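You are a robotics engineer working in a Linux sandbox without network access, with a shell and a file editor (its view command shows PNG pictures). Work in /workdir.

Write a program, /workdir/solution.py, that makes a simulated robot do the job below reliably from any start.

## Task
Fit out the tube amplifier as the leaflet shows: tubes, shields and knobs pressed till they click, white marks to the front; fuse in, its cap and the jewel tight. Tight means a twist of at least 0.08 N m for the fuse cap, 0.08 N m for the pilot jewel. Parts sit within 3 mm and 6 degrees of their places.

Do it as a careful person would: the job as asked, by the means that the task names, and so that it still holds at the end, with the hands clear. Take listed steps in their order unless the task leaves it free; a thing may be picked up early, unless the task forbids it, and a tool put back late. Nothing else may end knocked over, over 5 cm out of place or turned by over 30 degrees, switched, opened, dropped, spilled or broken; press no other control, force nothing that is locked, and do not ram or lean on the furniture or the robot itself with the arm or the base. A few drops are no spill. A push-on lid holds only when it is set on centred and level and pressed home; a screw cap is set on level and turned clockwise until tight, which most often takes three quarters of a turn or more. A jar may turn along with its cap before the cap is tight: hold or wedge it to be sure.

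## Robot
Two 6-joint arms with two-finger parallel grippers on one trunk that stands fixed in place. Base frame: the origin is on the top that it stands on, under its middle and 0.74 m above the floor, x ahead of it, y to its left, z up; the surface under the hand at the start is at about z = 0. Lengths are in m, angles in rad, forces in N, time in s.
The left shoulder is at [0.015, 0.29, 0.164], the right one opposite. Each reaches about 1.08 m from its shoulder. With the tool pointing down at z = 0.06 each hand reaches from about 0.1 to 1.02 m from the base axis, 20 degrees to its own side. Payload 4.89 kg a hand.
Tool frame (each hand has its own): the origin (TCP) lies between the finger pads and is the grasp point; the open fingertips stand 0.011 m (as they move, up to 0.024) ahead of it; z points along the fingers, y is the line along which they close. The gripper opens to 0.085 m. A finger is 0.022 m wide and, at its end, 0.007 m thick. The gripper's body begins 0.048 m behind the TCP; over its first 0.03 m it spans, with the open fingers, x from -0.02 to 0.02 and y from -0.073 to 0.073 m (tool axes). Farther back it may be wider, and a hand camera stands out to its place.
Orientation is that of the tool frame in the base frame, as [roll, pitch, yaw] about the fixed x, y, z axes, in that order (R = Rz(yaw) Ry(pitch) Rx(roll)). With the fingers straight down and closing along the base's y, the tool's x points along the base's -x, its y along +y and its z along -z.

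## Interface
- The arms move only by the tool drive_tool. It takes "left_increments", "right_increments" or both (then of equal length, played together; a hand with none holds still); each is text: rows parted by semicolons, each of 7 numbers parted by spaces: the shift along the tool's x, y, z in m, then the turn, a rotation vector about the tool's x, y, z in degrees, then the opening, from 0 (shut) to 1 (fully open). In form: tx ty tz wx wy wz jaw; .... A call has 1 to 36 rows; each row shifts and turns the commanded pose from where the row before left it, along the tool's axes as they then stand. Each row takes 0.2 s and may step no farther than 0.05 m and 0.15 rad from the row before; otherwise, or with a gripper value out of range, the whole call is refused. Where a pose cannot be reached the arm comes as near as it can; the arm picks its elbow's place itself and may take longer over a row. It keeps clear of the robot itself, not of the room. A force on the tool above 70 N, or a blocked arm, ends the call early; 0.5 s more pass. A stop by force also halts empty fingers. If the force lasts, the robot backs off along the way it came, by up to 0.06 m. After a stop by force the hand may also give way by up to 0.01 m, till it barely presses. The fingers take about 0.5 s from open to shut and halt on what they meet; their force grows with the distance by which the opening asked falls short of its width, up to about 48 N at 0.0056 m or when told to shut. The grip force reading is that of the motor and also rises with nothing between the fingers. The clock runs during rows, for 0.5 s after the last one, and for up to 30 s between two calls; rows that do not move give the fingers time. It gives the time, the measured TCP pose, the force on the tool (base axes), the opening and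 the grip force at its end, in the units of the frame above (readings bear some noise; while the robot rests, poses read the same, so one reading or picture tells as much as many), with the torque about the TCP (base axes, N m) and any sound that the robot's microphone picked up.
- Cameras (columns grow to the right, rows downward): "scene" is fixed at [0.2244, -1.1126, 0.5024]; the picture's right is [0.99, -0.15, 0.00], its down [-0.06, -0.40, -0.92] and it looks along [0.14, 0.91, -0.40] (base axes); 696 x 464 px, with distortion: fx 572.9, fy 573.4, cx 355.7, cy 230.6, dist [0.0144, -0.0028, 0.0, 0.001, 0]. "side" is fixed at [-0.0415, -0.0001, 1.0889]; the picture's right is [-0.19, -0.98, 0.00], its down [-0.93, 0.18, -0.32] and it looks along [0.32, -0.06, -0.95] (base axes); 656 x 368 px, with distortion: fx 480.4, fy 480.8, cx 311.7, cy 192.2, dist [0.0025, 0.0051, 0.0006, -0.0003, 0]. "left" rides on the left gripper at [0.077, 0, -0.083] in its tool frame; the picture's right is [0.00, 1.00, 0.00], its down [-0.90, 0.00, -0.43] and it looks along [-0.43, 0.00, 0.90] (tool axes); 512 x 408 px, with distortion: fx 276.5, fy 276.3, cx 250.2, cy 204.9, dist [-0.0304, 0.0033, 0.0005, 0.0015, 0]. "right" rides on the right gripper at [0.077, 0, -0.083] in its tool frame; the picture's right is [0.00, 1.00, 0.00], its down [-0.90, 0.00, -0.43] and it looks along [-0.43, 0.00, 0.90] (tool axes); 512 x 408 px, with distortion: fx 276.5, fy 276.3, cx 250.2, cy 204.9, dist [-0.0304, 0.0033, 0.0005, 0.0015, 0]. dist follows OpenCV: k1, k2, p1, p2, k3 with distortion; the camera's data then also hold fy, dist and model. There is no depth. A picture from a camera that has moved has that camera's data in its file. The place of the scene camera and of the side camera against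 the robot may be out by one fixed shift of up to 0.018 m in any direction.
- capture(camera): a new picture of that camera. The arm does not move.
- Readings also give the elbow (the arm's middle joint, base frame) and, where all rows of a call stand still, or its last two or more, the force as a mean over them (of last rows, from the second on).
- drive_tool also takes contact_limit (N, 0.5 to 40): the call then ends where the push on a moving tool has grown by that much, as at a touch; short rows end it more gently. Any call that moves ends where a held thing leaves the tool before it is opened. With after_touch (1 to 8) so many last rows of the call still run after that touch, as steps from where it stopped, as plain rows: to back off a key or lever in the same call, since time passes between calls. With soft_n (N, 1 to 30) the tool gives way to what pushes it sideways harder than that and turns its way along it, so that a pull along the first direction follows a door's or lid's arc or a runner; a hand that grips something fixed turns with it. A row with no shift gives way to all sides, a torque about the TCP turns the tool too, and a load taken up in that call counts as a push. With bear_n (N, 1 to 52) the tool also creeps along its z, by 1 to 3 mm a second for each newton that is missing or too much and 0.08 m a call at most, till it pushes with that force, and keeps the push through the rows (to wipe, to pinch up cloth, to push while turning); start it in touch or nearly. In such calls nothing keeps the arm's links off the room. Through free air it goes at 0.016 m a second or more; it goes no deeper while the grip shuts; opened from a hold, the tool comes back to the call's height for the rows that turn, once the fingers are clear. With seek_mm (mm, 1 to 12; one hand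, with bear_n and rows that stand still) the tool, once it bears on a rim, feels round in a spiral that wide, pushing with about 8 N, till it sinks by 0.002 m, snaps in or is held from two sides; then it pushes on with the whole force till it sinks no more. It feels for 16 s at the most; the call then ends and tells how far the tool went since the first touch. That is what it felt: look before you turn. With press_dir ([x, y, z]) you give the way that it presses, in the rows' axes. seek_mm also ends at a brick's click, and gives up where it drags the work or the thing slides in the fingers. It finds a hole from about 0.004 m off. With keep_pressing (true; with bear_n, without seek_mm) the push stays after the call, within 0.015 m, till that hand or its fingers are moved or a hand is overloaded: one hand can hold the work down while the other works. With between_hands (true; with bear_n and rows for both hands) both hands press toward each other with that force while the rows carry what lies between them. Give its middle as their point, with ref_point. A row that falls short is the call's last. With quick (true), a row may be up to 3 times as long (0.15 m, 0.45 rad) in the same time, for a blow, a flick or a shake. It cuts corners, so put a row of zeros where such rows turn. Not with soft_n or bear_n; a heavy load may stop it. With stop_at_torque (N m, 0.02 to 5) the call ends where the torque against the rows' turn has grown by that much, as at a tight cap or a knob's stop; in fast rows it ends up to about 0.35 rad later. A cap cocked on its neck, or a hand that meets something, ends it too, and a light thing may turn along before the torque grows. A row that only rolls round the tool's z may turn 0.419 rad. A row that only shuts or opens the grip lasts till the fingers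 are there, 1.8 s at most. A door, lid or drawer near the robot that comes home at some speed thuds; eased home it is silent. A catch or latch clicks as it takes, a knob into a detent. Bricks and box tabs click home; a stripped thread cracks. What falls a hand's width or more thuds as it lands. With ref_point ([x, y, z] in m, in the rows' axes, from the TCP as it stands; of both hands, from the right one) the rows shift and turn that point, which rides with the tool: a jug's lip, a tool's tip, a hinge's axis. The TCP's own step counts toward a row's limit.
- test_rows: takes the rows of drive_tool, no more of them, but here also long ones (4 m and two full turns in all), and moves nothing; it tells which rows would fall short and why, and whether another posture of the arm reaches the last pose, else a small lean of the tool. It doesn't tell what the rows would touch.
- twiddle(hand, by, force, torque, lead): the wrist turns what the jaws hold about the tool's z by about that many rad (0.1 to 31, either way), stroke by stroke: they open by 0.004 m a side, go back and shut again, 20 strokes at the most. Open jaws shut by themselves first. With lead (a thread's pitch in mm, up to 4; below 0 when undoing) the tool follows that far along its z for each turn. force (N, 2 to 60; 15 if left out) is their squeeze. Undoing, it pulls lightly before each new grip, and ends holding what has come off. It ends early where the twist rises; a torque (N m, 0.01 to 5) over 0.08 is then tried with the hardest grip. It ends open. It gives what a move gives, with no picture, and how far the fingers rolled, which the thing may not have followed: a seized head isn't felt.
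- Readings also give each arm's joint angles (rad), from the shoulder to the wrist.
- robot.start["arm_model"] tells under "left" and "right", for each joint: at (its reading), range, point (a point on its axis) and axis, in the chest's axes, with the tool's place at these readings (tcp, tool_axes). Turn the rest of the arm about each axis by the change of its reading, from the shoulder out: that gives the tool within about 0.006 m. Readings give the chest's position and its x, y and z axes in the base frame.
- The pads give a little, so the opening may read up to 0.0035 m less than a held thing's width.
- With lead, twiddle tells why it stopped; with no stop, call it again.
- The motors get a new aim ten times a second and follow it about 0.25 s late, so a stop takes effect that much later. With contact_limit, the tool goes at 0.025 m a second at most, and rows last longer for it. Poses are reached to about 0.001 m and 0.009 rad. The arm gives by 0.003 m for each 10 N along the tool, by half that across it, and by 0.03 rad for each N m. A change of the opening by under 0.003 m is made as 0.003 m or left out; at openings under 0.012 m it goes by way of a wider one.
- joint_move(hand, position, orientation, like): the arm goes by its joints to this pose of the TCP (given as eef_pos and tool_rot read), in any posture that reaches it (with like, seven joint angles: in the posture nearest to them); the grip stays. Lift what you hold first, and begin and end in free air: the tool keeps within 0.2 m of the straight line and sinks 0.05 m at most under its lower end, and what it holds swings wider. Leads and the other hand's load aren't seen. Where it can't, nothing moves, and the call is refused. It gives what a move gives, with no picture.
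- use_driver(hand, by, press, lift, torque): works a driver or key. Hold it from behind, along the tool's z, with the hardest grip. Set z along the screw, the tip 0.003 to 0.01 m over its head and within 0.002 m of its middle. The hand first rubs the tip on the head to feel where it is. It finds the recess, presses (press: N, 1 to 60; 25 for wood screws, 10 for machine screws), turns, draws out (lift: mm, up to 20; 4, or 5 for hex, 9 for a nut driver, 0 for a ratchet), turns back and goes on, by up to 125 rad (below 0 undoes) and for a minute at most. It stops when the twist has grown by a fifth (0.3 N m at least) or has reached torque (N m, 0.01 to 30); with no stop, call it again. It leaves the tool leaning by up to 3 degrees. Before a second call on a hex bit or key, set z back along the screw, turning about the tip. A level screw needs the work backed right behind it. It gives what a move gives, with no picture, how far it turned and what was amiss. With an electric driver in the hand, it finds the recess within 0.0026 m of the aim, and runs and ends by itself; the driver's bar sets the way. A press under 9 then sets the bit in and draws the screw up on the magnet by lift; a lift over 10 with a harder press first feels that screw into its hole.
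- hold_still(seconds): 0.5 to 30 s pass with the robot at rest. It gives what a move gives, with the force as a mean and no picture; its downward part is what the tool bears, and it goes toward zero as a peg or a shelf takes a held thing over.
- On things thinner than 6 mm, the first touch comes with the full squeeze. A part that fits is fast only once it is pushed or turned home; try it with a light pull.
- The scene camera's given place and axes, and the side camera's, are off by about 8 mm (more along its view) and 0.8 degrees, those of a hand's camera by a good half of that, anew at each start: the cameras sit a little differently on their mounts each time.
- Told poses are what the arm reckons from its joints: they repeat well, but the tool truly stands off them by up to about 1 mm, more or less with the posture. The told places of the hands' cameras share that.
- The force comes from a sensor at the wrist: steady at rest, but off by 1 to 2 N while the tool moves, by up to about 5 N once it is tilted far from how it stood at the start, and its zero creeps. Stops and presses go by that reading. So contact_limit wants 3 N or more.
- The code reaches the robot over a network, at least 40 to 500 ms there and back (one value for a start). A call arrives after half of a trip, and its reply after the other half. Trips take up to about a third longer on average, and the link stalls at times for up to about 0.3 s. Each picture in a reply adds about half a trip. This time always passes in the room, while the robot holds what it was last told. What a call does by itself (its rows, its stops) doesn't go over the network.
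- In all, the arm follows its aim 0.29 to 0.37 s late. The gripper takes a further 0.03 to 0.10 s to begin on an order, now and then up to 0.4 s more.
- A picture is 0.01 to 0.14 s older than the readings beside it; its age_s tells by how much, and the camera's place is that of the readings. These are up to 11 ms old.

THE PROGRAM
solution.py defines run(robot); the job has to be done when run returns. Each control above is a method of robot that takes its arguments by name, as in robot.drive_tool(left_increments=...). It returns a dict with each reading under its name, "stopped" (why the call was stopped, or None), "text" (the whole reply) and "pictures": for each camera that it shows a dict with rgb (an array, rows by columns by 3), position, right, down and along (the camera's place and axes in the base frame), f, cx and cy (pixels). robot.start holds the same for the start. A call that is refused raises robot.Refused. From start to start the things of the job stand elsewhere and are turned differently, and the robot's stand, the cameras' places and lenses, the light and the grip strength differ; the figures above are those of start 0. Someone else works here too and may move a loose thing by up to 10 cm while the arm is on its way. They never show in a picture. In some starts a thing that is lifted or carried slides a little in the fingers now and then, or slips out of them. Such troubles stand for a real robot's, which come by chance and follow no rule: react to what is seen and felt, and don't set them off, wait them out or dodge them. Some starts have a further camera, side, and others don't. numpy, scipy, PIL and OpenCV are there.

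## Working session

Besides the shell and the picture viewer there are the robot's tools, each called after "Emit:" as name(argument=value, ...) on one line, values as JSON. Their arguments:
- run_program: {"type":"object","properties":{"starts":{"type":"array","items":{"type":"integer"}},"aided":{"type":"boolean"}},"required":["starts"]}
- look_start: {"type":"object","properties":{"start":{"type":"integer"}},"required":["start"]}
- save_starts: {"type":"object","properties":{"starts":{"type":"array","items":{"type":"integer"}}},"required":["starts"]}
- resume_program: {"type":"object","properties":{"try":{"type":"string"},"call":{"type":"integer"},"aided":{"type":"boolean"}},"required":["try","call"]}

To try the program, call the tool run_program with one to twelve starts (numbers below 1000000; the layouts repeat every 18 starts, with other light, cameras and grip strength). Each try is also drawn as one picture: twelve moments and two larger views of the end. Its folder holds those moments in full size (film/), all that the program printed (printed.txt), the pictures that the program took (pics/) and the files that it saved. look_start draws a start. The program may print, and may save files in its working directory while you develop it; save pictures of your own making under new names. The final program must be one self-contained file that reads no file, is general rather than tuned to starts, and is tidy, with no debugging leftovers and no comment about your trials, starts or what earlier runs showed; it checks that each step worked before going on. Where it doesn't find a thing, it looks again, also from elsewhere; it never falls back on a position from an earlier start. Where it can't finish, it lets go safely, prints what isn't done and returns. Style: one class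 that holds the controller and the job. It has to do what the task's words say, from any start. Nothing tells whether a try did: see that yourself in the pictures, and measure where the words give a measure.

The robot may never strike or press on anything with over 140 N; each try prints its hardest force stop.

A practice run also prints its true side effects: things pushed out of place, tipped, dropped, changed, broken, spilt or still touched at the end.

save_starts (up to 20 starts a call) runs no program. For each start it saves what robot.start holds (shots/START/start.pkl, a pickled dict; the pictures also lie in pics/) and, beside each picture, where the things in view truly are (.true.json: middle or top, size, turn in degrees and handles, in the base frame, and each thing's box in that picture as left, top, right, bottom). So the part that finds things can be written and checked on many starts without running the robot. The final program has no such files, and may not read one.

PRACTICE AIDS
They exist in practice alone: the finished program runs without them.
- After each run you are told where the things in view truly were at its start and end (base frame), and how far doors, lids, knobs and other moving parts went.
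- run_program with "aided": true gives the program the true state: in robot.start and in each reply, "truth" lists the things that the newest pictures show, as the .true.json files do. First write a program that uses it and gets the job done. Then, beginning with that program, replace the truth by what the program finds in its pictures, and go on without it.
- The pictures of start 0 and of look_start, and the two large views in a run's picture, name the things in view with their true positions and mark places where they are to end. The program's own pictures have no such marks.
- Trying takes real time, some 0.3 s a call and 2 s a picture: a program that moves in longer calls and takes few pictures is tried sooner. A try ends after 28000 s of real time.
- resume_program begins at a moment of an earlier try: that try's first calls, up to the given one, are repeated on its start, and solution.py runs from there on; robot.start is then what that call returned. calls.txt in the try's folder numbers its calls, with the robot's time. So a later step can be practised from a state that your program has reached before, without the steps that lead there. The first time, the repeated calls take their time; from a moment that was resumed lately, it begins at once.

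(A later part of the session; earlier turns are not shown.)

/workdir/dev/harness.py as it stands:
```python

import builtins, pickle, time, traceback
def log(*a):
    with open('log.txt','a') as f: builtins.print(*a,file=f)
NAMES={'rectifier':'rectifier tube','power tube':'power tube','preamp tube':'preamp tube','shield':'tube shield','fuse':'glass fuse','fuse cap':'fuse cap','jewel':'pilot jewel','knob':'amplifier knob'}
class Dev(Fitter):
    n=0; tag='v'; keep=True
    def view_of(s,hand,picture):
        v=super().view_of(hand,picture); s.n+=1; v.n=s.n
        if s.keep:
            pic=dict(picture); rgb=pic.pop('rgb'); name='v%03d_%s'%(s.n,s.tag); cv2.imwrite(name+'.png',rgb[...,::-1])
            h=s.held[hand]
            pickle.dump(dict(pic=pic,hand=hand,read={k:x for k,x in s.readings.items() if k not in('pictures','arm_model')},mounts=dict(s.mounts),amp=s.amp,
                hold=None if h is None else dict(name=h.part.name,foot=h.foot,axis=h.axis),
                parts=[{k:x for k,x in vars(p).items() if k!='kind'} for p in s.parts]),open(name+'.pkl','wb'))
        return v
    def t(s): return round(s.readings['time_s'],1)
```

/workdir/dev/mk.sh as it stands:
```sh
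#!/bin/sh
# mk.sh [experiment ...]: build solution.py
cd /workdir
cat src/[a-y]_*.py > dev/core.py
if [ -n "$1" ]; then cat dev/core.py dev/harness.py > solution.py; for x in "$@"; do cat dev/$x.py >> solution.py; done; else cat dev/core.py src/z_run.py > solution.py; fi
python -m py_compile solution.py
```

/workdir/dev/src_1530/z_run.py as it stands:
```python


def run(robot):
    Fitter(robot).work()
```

Emit:
run_program(starts=[165,166,167,168,169,170,171,172], aided=true)

```text
start 165: the program ran to its end; ended at 1356 s after 781 calls; force stops 0; side effects: none; picture: runs/044_start165/film.png
truly, at the start (base frame, m): rectifier tube middle [0.26, 0.305, 0.052], turned -40.0 degrees; power tube middle [0.39, 0.305, 0.06], turned -150.0 degrees; power tube middle [0.325, 0.305, 0.06], turned -65.0 degrees; preamp tube middle [0.39, 0.235, 0.04], turned -90.0 degrees; tube shield middle [0.425, -0.225, 0.04], turned -90.0 degrees; preamp tube middle [0.325, 0.235, 0.04], turned -90.0 degrees; tube shield middle [0.359, -0.225, 0.04], turned -90.0 degrees; preamp tube middle [0.26, 0.235, 0.04], turned -90.0 degrees; tube shield middle [0.293, -0.225, 0.04], turned -90.0 degrees; fuse cap middle [0.348, -0.372, 0.01], turned 176.0 degrees; pilot jewel middle [0.444, -0.295, 0.023], turned 40.0 degrees; amplifier knob middle [0.218, -0.241, 0.022], turned 81.0 degrees; amplifier knob middle [0.304, -0.318, 0.022], turned -37.0 degrees; amplifier knob middle [0.249, -0.3, 0.022], turned -20.0 degrees; amplifier knob middle [0.188, -0.3, 0.022], turned -110.0 degrees; amplifier leaflet middle [0.59, -0.365, 0.133], turned -90.0 degrees
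truly, at the end (base frame, m): rectifier tube middle [0.366, 0.056, 0.105], turned -89.0 degrees; power tube middle [0.366, -0.056, 0.113], turned -91.0 degrees; power tube middle [0.366, 0.0, 0.113], turned -89.0 degrees; preamp tube middle [0.308, -0.056, 0.096], turned -120.0 degrees; tube shield middle [0.449, -0.136, 0.04], turned -90.0 degrees; preamp tube middle [0.308, 0.0, 0.096], turned -76.0 degrees; tube shield middle [0.359, -0.225, 0.04], turned -90.0 degrees; preamp tube middle [0.308, 0.056, 0.096], turned -89.0 degrees; tube shield middle [0.293, -0.225, 0.04], turned -90.0 degrees; fuse cap middle [0.348, -0.372, 0.01], turned 176.0 degrees; pilot jewel middle [0.444, -0.295, 0.023], turned 40.0 degrees; amplifier knob middle [0.218, -0.241, 0.022], turned 81.0 degrees; amplifier knob middle [0.304, -0.318, 0.022], turned -37.0 degrees; amplifier knob middle [0.249, -0.3, 0.022], turned -20.0 degrees; amplifier knob middle [0.188, -0.3, 0.022], turned -110.0 degrees; tour t-shirt middle [0.314, 0.486, 0.035], its own corners (two of the hem, then the upper outer ends) [[0.338, 0.426, 0.001], [0.291, 0.477, 0.001], [0.325, 0.592, 0.001], [0.353, 0.51, 0.001]], the middle of its top edge [0.336, 0.502, 0.077], 17% lying open
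Looking again, since it was dropped.
Looking again, since the fuse is no longer where it was seen.
Looking again, since the fuse is no longer where it was seen.
Looking again, since the fuse is no longer where it was seen.
Looking again, since the fuse is no longer where it was seen.
Looking again, since the fuse is no longer where it was seen.

start 166: the program ran to its end; ended at 556 s after 392 calls; force stops 0; side effects: none; picture: runs/044_start166/film.png
truly, at the start (base frame, m): rectifier tube middle [0.31, 0.255, 0.052], turned -40.0 degrees; power tube middle [0.44, 0.255, 0.06], turned -150.0 degrees; power tube middle [0.375, 0.255, 0.06], turned -65.0 degrees; preamp tube middle [0.44, 0.185, 0.04], turned -90.0 degrees; tube shield middle [0.475, -0.275, 0.04], turned -90.0 degrees; preamp tube middle [0.375, 0.185, 0.04], turned -90.0 degrees; tube shield middle [0.409, -0.275, 0.04], turned -90.0 degrees; preamp tube middle [0.31, 0.185, 0.04], turned -90.0 degrees; tube shield middle [0.343, -0.275, 0.04], turned -90.0 degrees; fuse cap middle [0.504, -0.389, 0.025], turned -123.0 degrees; pilot jewel middle [0.38, -0.394, 0.023], turned -1.0 degrees; amplifier knob middle [0.275, -0.275, 0.022], turned -55.0 degrees; amplifier knob middle [0.36, -0.35, 0.022], turned -140.0 degrees; amplifier knob middle [0.299, -0.35, 0.022], turned -20.0 degrees; amplifier knob middle [0.238, -0.35, 0.022], turned -110.0 degrees; amplifier leaflet middle [0.635, -0.44, 0.133], turned -90.0 degrees
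truly, at the end (base frame, m): glass fuse middle [0.301, 0.128, 0.028], turned -88.0 degrees; rectifier tube middle [0.416, 0.006, 0.105], turned -91.0 degrees; power tube middle [0.416, -0.106, 0.113], turned -89.0 degrees; power tube middle [0.416, -0.05, 0.113], turned -90.0 degrees; preamp tube middle [0.358, -0.106, 0.096], turned -121.0 degrees; tube shield middle [0.475, -0.275, 0.04], turned -90.0 degrees; preamp tube middle [0.358, -0.05, 0.096], turned -76.0 degrees; tube shield middle [0.409, -0.275, 0.04], turned -90.0 degrees; preamp tube middle [0.358, 0.006, 0.096], turned -94.0 degrees; tube shield middle [0.343, -0.275, 0.04], turned -90.0 degrees; fuse cap middle [0.504, -0.389, 0.025], turned -123.0 degrees; pilot jewel middle [0.38, -0.394, 0.023], turned -1.0 degrees; amplifier knob middle [0.275, -0.275, 0.022], turned -55.0 degrees; amplifier knob middle [0.36, -0.35, 0.022], turned -140.0 degrees; amplifier knob middle [0.299, -0.35, 0.022], turned -20.0 degrees; amplifier knob middle [0.238, -0.35, 0.022], turned -110.0 degrees
Looking again, since it was dropped.
Looking again, since there is no way to take the fuse.
Looking again, since the fuse is no longer where it was seen.
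Looking again, since there is no way to take the fuse.
Looking again, since there is no way to take the fuse.
Looking again, since there is no way to take the fuse.

start 167: the program ran to its end; ended at 965 s after 490 calls; force stops 0; side effects: none; picture: runs/044_start167/film.png
truly, at the start (base frame, m): rectifier tube middle [0.26, 0.305, 0.052], turned -40.0 degrees; power tube middle [0.39, 0.305, 0.06], turned -150.0 degrees; power tube middle [0.325, 0.305, 0.06], turned -65.0 degrees; preamp tube middle [0.39, 0.235, 0.04], turned -90.0 degrees; tube shield middle [0.425, -0.225, 0.04], turned -90.0 degrees; preamp tube middle [0.325, 0.235, 0.04], turned -90.0 degrees; tube shield middle [0.359, -0.225, 0.04], turned -90.0 degrees; preamp tube middle [0.26, 0.235, 0.04], turned -90.0 degrees; tube shield middle [0.293, -0.225, 0.04], turned -90.0 degrees; fuse cap middle [0.443, -0.348, 0.025], turned 88.0 degrees; pilot jewel middle [0.369, -0.282, 0.023], turned -64.0 degrees; amplifier knob middle [0.212, -0.211, 0.022], turned -52.0 degrees; amplifier knob middle [0.31, -0.3, 0.022], turned -140.0 degrees; amplifier knob middle [0.249, -0.3, 0.022], turned -20.0 degrees; amplifier knob middle [0.188, -0.3, 0.022], turned -110.0 degrees; amplifier leaflet middle [0.585, -0.39, 0.133], turned -90.0 degrees
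truly, at the end (base frame, m): glass fuse middle [0.271, 0.161, 0.082], turned -94.0 degrees; rectifier tube middle [0.366, 0.056, 0.105], turned -91.0 degrees; power tube middle [0.366, -0.056, 0.113], turned -90.0 degrees; power tube middle [0.366, 0.0, 0.113], turned -91.0 degrees; preamp tube middle [0.308, -0.056, 0.096], turned -120.0 degrees; tube shield middle [0.425, -0.225, 0.04], turned -90.0 degrees; preamp tube middle [0.308, 0.0, 0.096], turned -76.0 degrees; tube shield middle [0.359, -0.225, 0.04], turned -90.0 degrees; preamp tube middle [0.308, 0.056, 0.096], turned -90.0 degrees; tube shield middle [0.293, -0.225, 0.04], turned -90.0 degrees; fuse cap middle [0.443, -0.348, 0.025], turned 88.0 degrees; pilot jewel middle [0.369, -0.282, 0.023], turned -64.0 degrees; amplifier knob middle [0.212, -0.211, 0.022], turned -52.0 degrees; amplifier knob middle [0.31, -0.3, 0.022], turned -140.0 degrees; amplifier knob middle [0.249, -0.3, 0.022], turned -20.0 degrees; amplifier knob middle [0.188, -0.3, 0.022], turned -110.0 degrees
Looking again, since it was dropped.
Looking again, since the fuse is no longer where it was seen.
Looking again, since the fuse is no longer where it was seen.
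Looking again, since the fuse is no longer where it was seen.
Looking again, since the fuse is no longer where it was seen.
Looking again, since the fuse is no longer where it was seen.

start 168: the program ran to its end; ended at 639 s after 429 calls; force stops 0; side effects: none; picture: runs/044_start168/film.png
truly, at the start (base frame, m): rectifier tube middle [0.26, 0.355, 0.052], turned -40.0 degrees; power tube middle [0.39, 0.355, 0.06], turned -150.0 degrees; power tube middle [0.325, 0.355, 0.06], turned -65.0 degrees; preamp tube middle [0.39, 0.285, 0.04], turned -90.0 degrees; tube shield middle [0.425, -0.175, 0.04], turned -90.0 degrees; preamp tube middle [0.325, 0.285, 0.04], turned -90.0 degrees; tube shield middle [0.359, -0.175, 0.04], turned -90.0 degrees; preamp tube middle [0.26, 0.285, 0.04], turned -90.0 degrees; tube shield middle [0.312, -0.182, 0.027], turned 0.0 degrees; fuse cap middle [0.352, -0.225, 0.025], turned -91.0 degrees; pilot jewel middle [0.408, -0.334, 0.011], turned 180.0 degrees; amplifier knob middle [0.225, -0.175, 0.022], turned -55.0 degrees; amplifier knob middle [0.31, -0.25, 0.022], turned -140.0 degrees; amplifier knob middle [0.249, -0.25, 0.022], turned -20.0 degrees; amplifier knob middle [0.188, -0.263, 0.022], turned -64.0 degrees; amplifier leaflet middle [0.585, -0.34, 0.133], turned -90.0 degrees
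truly, at the end (base frame, m): glass fuse middle [0.195, 0.285, 0.028], turned -90.0 degrees; rectifier tube middle [0.366, 0.106, 0.105], turned -90.0 degrees; power tube middle [0.366, -0.006, 0.113], turned -89.0 degrees; power tube middle [0.366, 0.05, 0.113], turned -89.0 degrees; preamp tube middle [0.308, -0.006, 0.096], turned -123.0 degrees; tube shield middle [0.425, -0.175, 0.04], turned -90.0 degrees; preamp tube middle [0.308, 0.05, 0.096], turned -76.0 degrees; tube shield middle [0.359, -0.175, 0.04], turned -90.0 degrees; preamp tube middle [0.308, 0.106, 0.096], turned -91.0 degrees; tube shield middle [0.312, -0.192, 0.027], turned -89.0 degrees; fuse cap middle [0.352, -0.225, 0.025], turned -91.0 degrees; pilot jewel middle [0.408, -0.334, 0.011], turned 180.0 degrees; amplifier knob middle [0.225, -0.175, 0.022], turned -55.0 degrees; amplifier knob middle [0.31, -0.25, 0.022], turned -140.0 degrees; amplifier knob middle [0.249, -0.25, 0.022], turned -20.0 degrees; amplifier knob middle [0.188, -0.263, 0.022], turned -64.0 degrees
Looking again, since there is no way to take the fuse.
Looking again, since there is no way to take the fuse.
Looking again, since there is no way to take the fuse.
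Looking again, since there is no way to take the fuse.
Looking again, since there is no way to take the fuse.
Looking again, since there is no way to take the fuse.

start 169: the program ran to its end; ended at 805 s after 452 calls; force stops 0; side effects: none; picture: runs/044_start169/film.png
truly, at the start (base frame, m): rectifier tube middle [0.26, 0.305, 0.052], turned -40.0 degrees; power tube middle [0.39, 0.305, 0.06], turned -150.0 degrees; power tube middle [0.325, 0.305, 0.06], turned -65.0 degrees; preamp tube middle [0.39, 0.235, 0.04], turned -90.0 degrees; tube shield middle [0.425, -0.225, 0.04], turned -90.0 degrees; preamp tube middle [0.325, 0.235, 0.04], turned -90.0 degrees; tube shield middle [0.359, -0.225, 0.04], turned -90.0 degrees; preamp tube middle [0.26, 0.235, 0.04], turned -90.0 degrees; tube shield middle [0.293, -0.225, 0.04], turned -90.0 degrees; fuse cap middle [0.367, -0.3, 0.025], turned -90.0 degrees; pilot jewel middle [0.329, -0.348, 0.023], turned -110.0 degrees; amplifier knob middle [0.225, -0.225, 0.022], turned -55.0 degrees; amplifier knob middle [0.31, -0.3, 0.022], turned -140.0 degrees; amplifier knob middle [0.249, -0.3, 0.022], turned -20.0 degrees; amplifier knob middle [0.188, -0.3, 0.022], turned -110.0 degrees; amplifier leaflet middle [0.592, -0.424, 0.133], turned -89.0 degrees
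truly, at the end (base frame, m): glass fuse middle [0.223, 0.22, 0.015], turned -174.0 degrees; rectifier tube middle [0.366, 0.056, 0.105], turned -90.0 degrees; power tube middle [0.366, -0.056, 0.113], turned -90.0 degrees; power tube middle [0.366, 0.0, 0.113], turned -90.0 degrees; preamp tube middle [0.308, -0.056, 0.096], turned -121.0 degrees; tube shield middle [0.425, -0.225, 0.04], turned -90.0 degrees; preamp tube middle [0.308, 0.0, 0.096], turned -79.0 degrees; tube shield middle [0.359, -0.225, 0.04], turned -90.0 degrees; preamp tube middle [0.308, 0.056, 0.096], turned -89.0 degrees; tube shield middle [0.293, -0.225, 0.04], turned -90.0 degrees; fuse cap middle [0.367, -0.3, 0.025], turned -90.0 degrees; pilot jewel middle [0.329, -0.348, 0.023], turned -111.0 degrees; amplifier knob middle [0.225, -0.225, 0.022], turned -55.0 degrees; amplifier knob middle [0.31, -0.3, 0.022], turned -140.0 degrees; amplifier knob middle [0.249, -0.3, 0.022], turned -20.0 degrees; amplifier knob middle [0.188, -0.3, 0.022], turned -110.0 degrees
Looking again, since it was dropped.
Looking again, since the fuse is no longer where it was seen.
Looking again, since the fuse is no longer where it was seen.
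Looking again, since the fuse is no longer where it was seen.
Looking again, since the fuse is no longer where it was seen.
Looking again, since the fuse is no longer where it was seen.

start 170: the program ran to its end; ended at 383 s after 296 calls; force stops 0; side effects: none; picture: runs/044_start170/film.png
truly, at the start (base frame, m): rectifier tube middle [0.31, 0.255, 0.052], turned -40.0 degrees; power tube middle [0.44, 0.255, 0.06], turned -150.0 degrees; power tube middle [0.375, 0.255, 0.06], turned -65.0 degrees; preamp tube middle [0.44, 0.185, 0.04], turned -90.0 degrees; tube shield middle [0.475, -0.275, 0.04], turned -90.0 degrees; preamp tube middle [0.375, 0.185, 0.04], turned -90.0 degrees; tube shield middle [0.409, -0.275, 0.04], turned -90.0 degrees; preamp tube middle [0.31, 0.185, 0.04], turned -90.0 degrees; tube shield middle [0.343, -0.275, 0.04], turned -90.0 degrees; fuse cap middle [0.363, -0.395, 0.025], turned 18.0 degrees; pilot jewel middle [0.403, -0.459, 0.01], turned 3.0 degrees; amplifier knob middle [0.267, -0.256, 0.022], turned 29.0 degrees; amplifier knob middle [0.36, -0.35, 0.022], turned -140.0 degrees; amplifier knob middle [0.299, -0.35, 0.022], turned -20.0 degrees; amplifier knob middle [0.236, -0.362, 0.022], turned -38.0 degrees; amplifier leaflet middle [0.644, -0.458, 0.133], turned -90.0 degrees
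truly, at the end (base frame, m): glass fuse middle [0.352, 0.082, 0.09], turned -97.0 degrees; rectifier tube middle [0.416, 0.006, 0.105], turned -90.0 degrees; power tube middle [0.416, -0.106, 0.113], turned -91.0 degrees; power tube middle [0.416, -0.05, 0.113], turned -90.0 degrees; preamp tube middle [0.358, -0.106, 0.096], turned -120.0 degrees; tube shield middle [0.475, -0.275, 0.04], turned -90.0 degrees; preamp tube middle [0.358, -0.05, 0.096], turned -77.0 degrees; tube shield middle [0.409, -0.275, 0.04], turned -90.0 degrees; preamp tube middle [0.358, 0.006, 0.096], turned -90.0 degrees; tube shield middle [0.343, -0.275, 0.04], turned -90.0 degrees; fuse cap middle [0.363, -0.395, 0.025], turned 18.0 degrees; pilot jewel middle [0.403, -0.459, 0.01], turned 3.0 degrees; amplifier knob middle [0.267, -0.256, 0.022], turned 29.0 degrees; amplifier knob middle [0.36, -0.35, 0.022], turned -140.0 degrees; amplifier knob middle [0.299, -0.35, 0.022], turned -20.0 degrees; amplifier knob middle [0.236, -0.362, 0.022], turned -38.0 degrees
Looking again, since it was dropped.

start 171: the program ran to its end; ended at 1354 s after 796 calls; force stops 0; side effects: none; picture: runs/044_start171/film.png
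truly, at the start (base frame, m): rectifier tube middle [0.26, 0.305, 0.052], turned -40.0 degrees; power tube middle [0.39, 0.305, 0.06], turned -150.0 degrees; power tube middle [0.325, 0.305, 0.06], turned -65.0 degrees; preamp tube middle [0.39, 0.235, 0.04], turned -90.0 degrees; tube shield middle [0.425, -0.225, 0.04], turned -90.0 degrees; preamp tube middle [0.325, 0.235, 0.04], turned -90.0 degrees; tube shield middle [0.359, -0.225, 0.04], turned -90.0 degrees; preamp tube middle [0.26, 0.235, 0.04], turned -90.0 degrees; tube shield middle [0.301, -0.232, 0.027], turned -42.0 degrees; fuse cap middle [0.414, -0.265, 0.025], turned -179.0 degrees; pilot jewel middle [0.377, -0.394, 0.011], turned 31.0 degrees; amplifier knob middle [0.225, -0.225, 0.022], turned -55.0 degrees; amplifier knob middle [0.31, -0.3, 0.022], turned -140.0 degrees; amplifier knob middle [0.249, -0.3, 0.022], turned -20.0 degrees; amplifier knob middle [0.188, -0.3, 0.022], turned -110.0 degrees; amplifier leaflet middle [0.585, -0.39, 0.133], turned -90.0 degrees
truly, at the end (base frame, m): glass fuse middle [0.273, 0.157, 0.082], turned -90.0 degrees; rectifier tube middle [0.366, 0.056, 0.105], turned -90.0 degrees; power tube middle [0.366, -0.056, 0.113], turned -89.0 degrees; power tube middle [0.366, 0.0, 0.113], turned -90.0 degrees; preamp tube middle [0.308, -0.056, 0.096], turned -121.0 degrees; tube shield middle [0.425, -0.225, 0.04], turned -90.0 degrees; preamp tube middle [0.308, 0.0, 0.096], turned -77.0 degrees; tube shield middle [0.359, -0.225, 0.04], turned -90.0 degrees; preamp tube middle [0.308, 0.056, 0.096], turned -90.0 degrees; tube shield middle [0.309, -0.224, 0.027], turned 47.0 degrees; fuse cap middle [0.414, -0.265, 0.025], turned -179.0 degrees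; pilot jewel middle [0.377, -0.394, 0.011], turned 31.0 degrees; amplifier knob middle [0.225, -0.225, 0.022], turned -55.0 degrees; amplifier knob middle [0.31, -0.3, 0.022], turned -140.0 degrees; amplifier knob middle [0.249, -0.3, 0.022], turned -20.0 degrees; amplifier knob middle [0.188, -0.3, 0.022], turned -110.0 degrees
Looking again, since it was dropped.
Looking again, since the fuse is no longer where it was seen.
Looking again, since the fuse is no longer where it was seen.
Looking again, since the fuse is no longer where it was seen.
Looking again, since the fuse is no longer where it was seen.
Looking again, since the fuse is no longer where it was seen.

start 172: the program ran to its end; ended at 746 s after 555 calls; force stops 0; side effects: none; picture: runs/044_start172/film.png
truly, at the start (base frame, m): rectifier tube middle [0.26, 0.355, 0.052], turned -40.0 degrees; power tube middle [0.39, 0.355, 0.06], turned -150.0 degrees; power tube middle [0.325, 0.355, 0.06], turned -65.0 degrees; preamp tube middle [0.39, 0.285, 0.04], turned -90.0 degrees; tube shield middle [0.425, -0.175, 0.04], turned -90.0 degrees; preamp tube middle [0.325, 0.285, 0.04], turned -90.0 degrees; tube shield middle [0.359, -0.175, 0.04], turned -90.0 degrees; preamp tube middle [0.26, 0.285, 0.04], turned -90.0 degrees; tube shield middle [0.293, -0.175, 0.04], turned -90.0 degrees; fuse cap middle [0.422, -0.325, 0.01], turned -4.0 degrees; pilot jewel middle [0.414, -0.228, 0.023], turned -72.0 degrees; amplifier knob middle [0.21, -0.166, 0.022], turned 95.0 degrees; amplifier knob middle [0.326, -0.241, 0.022], turned 68.0 degrees; amplifier knob middle [0.249, -0.25, 0.022], turned -20.0 degrees; amplifier knob middle [0.188, -0.25, 0.022], turned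 -110.0 degrees; amplifier leaflet middle [0.585, -0.34, 0.133], turned -90.0 degrees
truly, at the end (base frame, m): glass fuse middle [0.195, 0.285, 0.028], turned -90.0 degrees; rectifier tube middle [0.366, 0.106, 0.105], turned -89.0 degrees; power tube middle [0.366, -0.006, 0.113], turned -90.0 degrees; power tube middle [0.366, 0.05, 0.113], turned -90.0 degrees; preamp tube middle [0.308, -0.006, 0.096], turned -120.0 degrees; tube shield middle [0.425, -0.175, 0.04], turned -90.0 degrees; preamp tube middle [0.308, 0.05, 0.096], turned -76.0 degrees; tube shield middle [0.359, -0.175, 0.04], turned -90.0 degrees; preamp tube middle [0.308, 0.106, 0.096], turned -90.0 degrees; tube shield middle [0.293, -0.175, 0.04], turned -90.0 degrees; fuse cap middle [0.422, -0.325, 0.01], turned -4.0 degrees; pilot jewel middle [0.414, -0.228, 0.023], turned -72.0 degrees; amplifier knob middle [0.21, -0.166, 0.022], turned 94.0 degrees; amplifier knob middle [0.326, -0.241, 0.022], turned 68.0 degrees; amplifier knob middle [0.249, -0.25, 0.022], turned -20.0 degrees; amplifier knob middle [0.188, -0.25, 0.022], turned -110.0 degrees
Looking again, since there is no way to take the fuse.
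Looking again, since there is no way to take the fuse.
Looking again, since there is no way to take the fuse.
Looking again, since there is no way to take the fuse.
Looking again, since there is no way to take the fuse.
Looking again, since there is no way to take the fuse.
```

```bash
cd /workdir; rm -rf src; cp -r dev/src_1530 src; sh dev/mk.sh; cmp solution.py dev/final_043.py && cmp solution.py runs/043_start224/solution.py && echo identical
```

```text
identical
```

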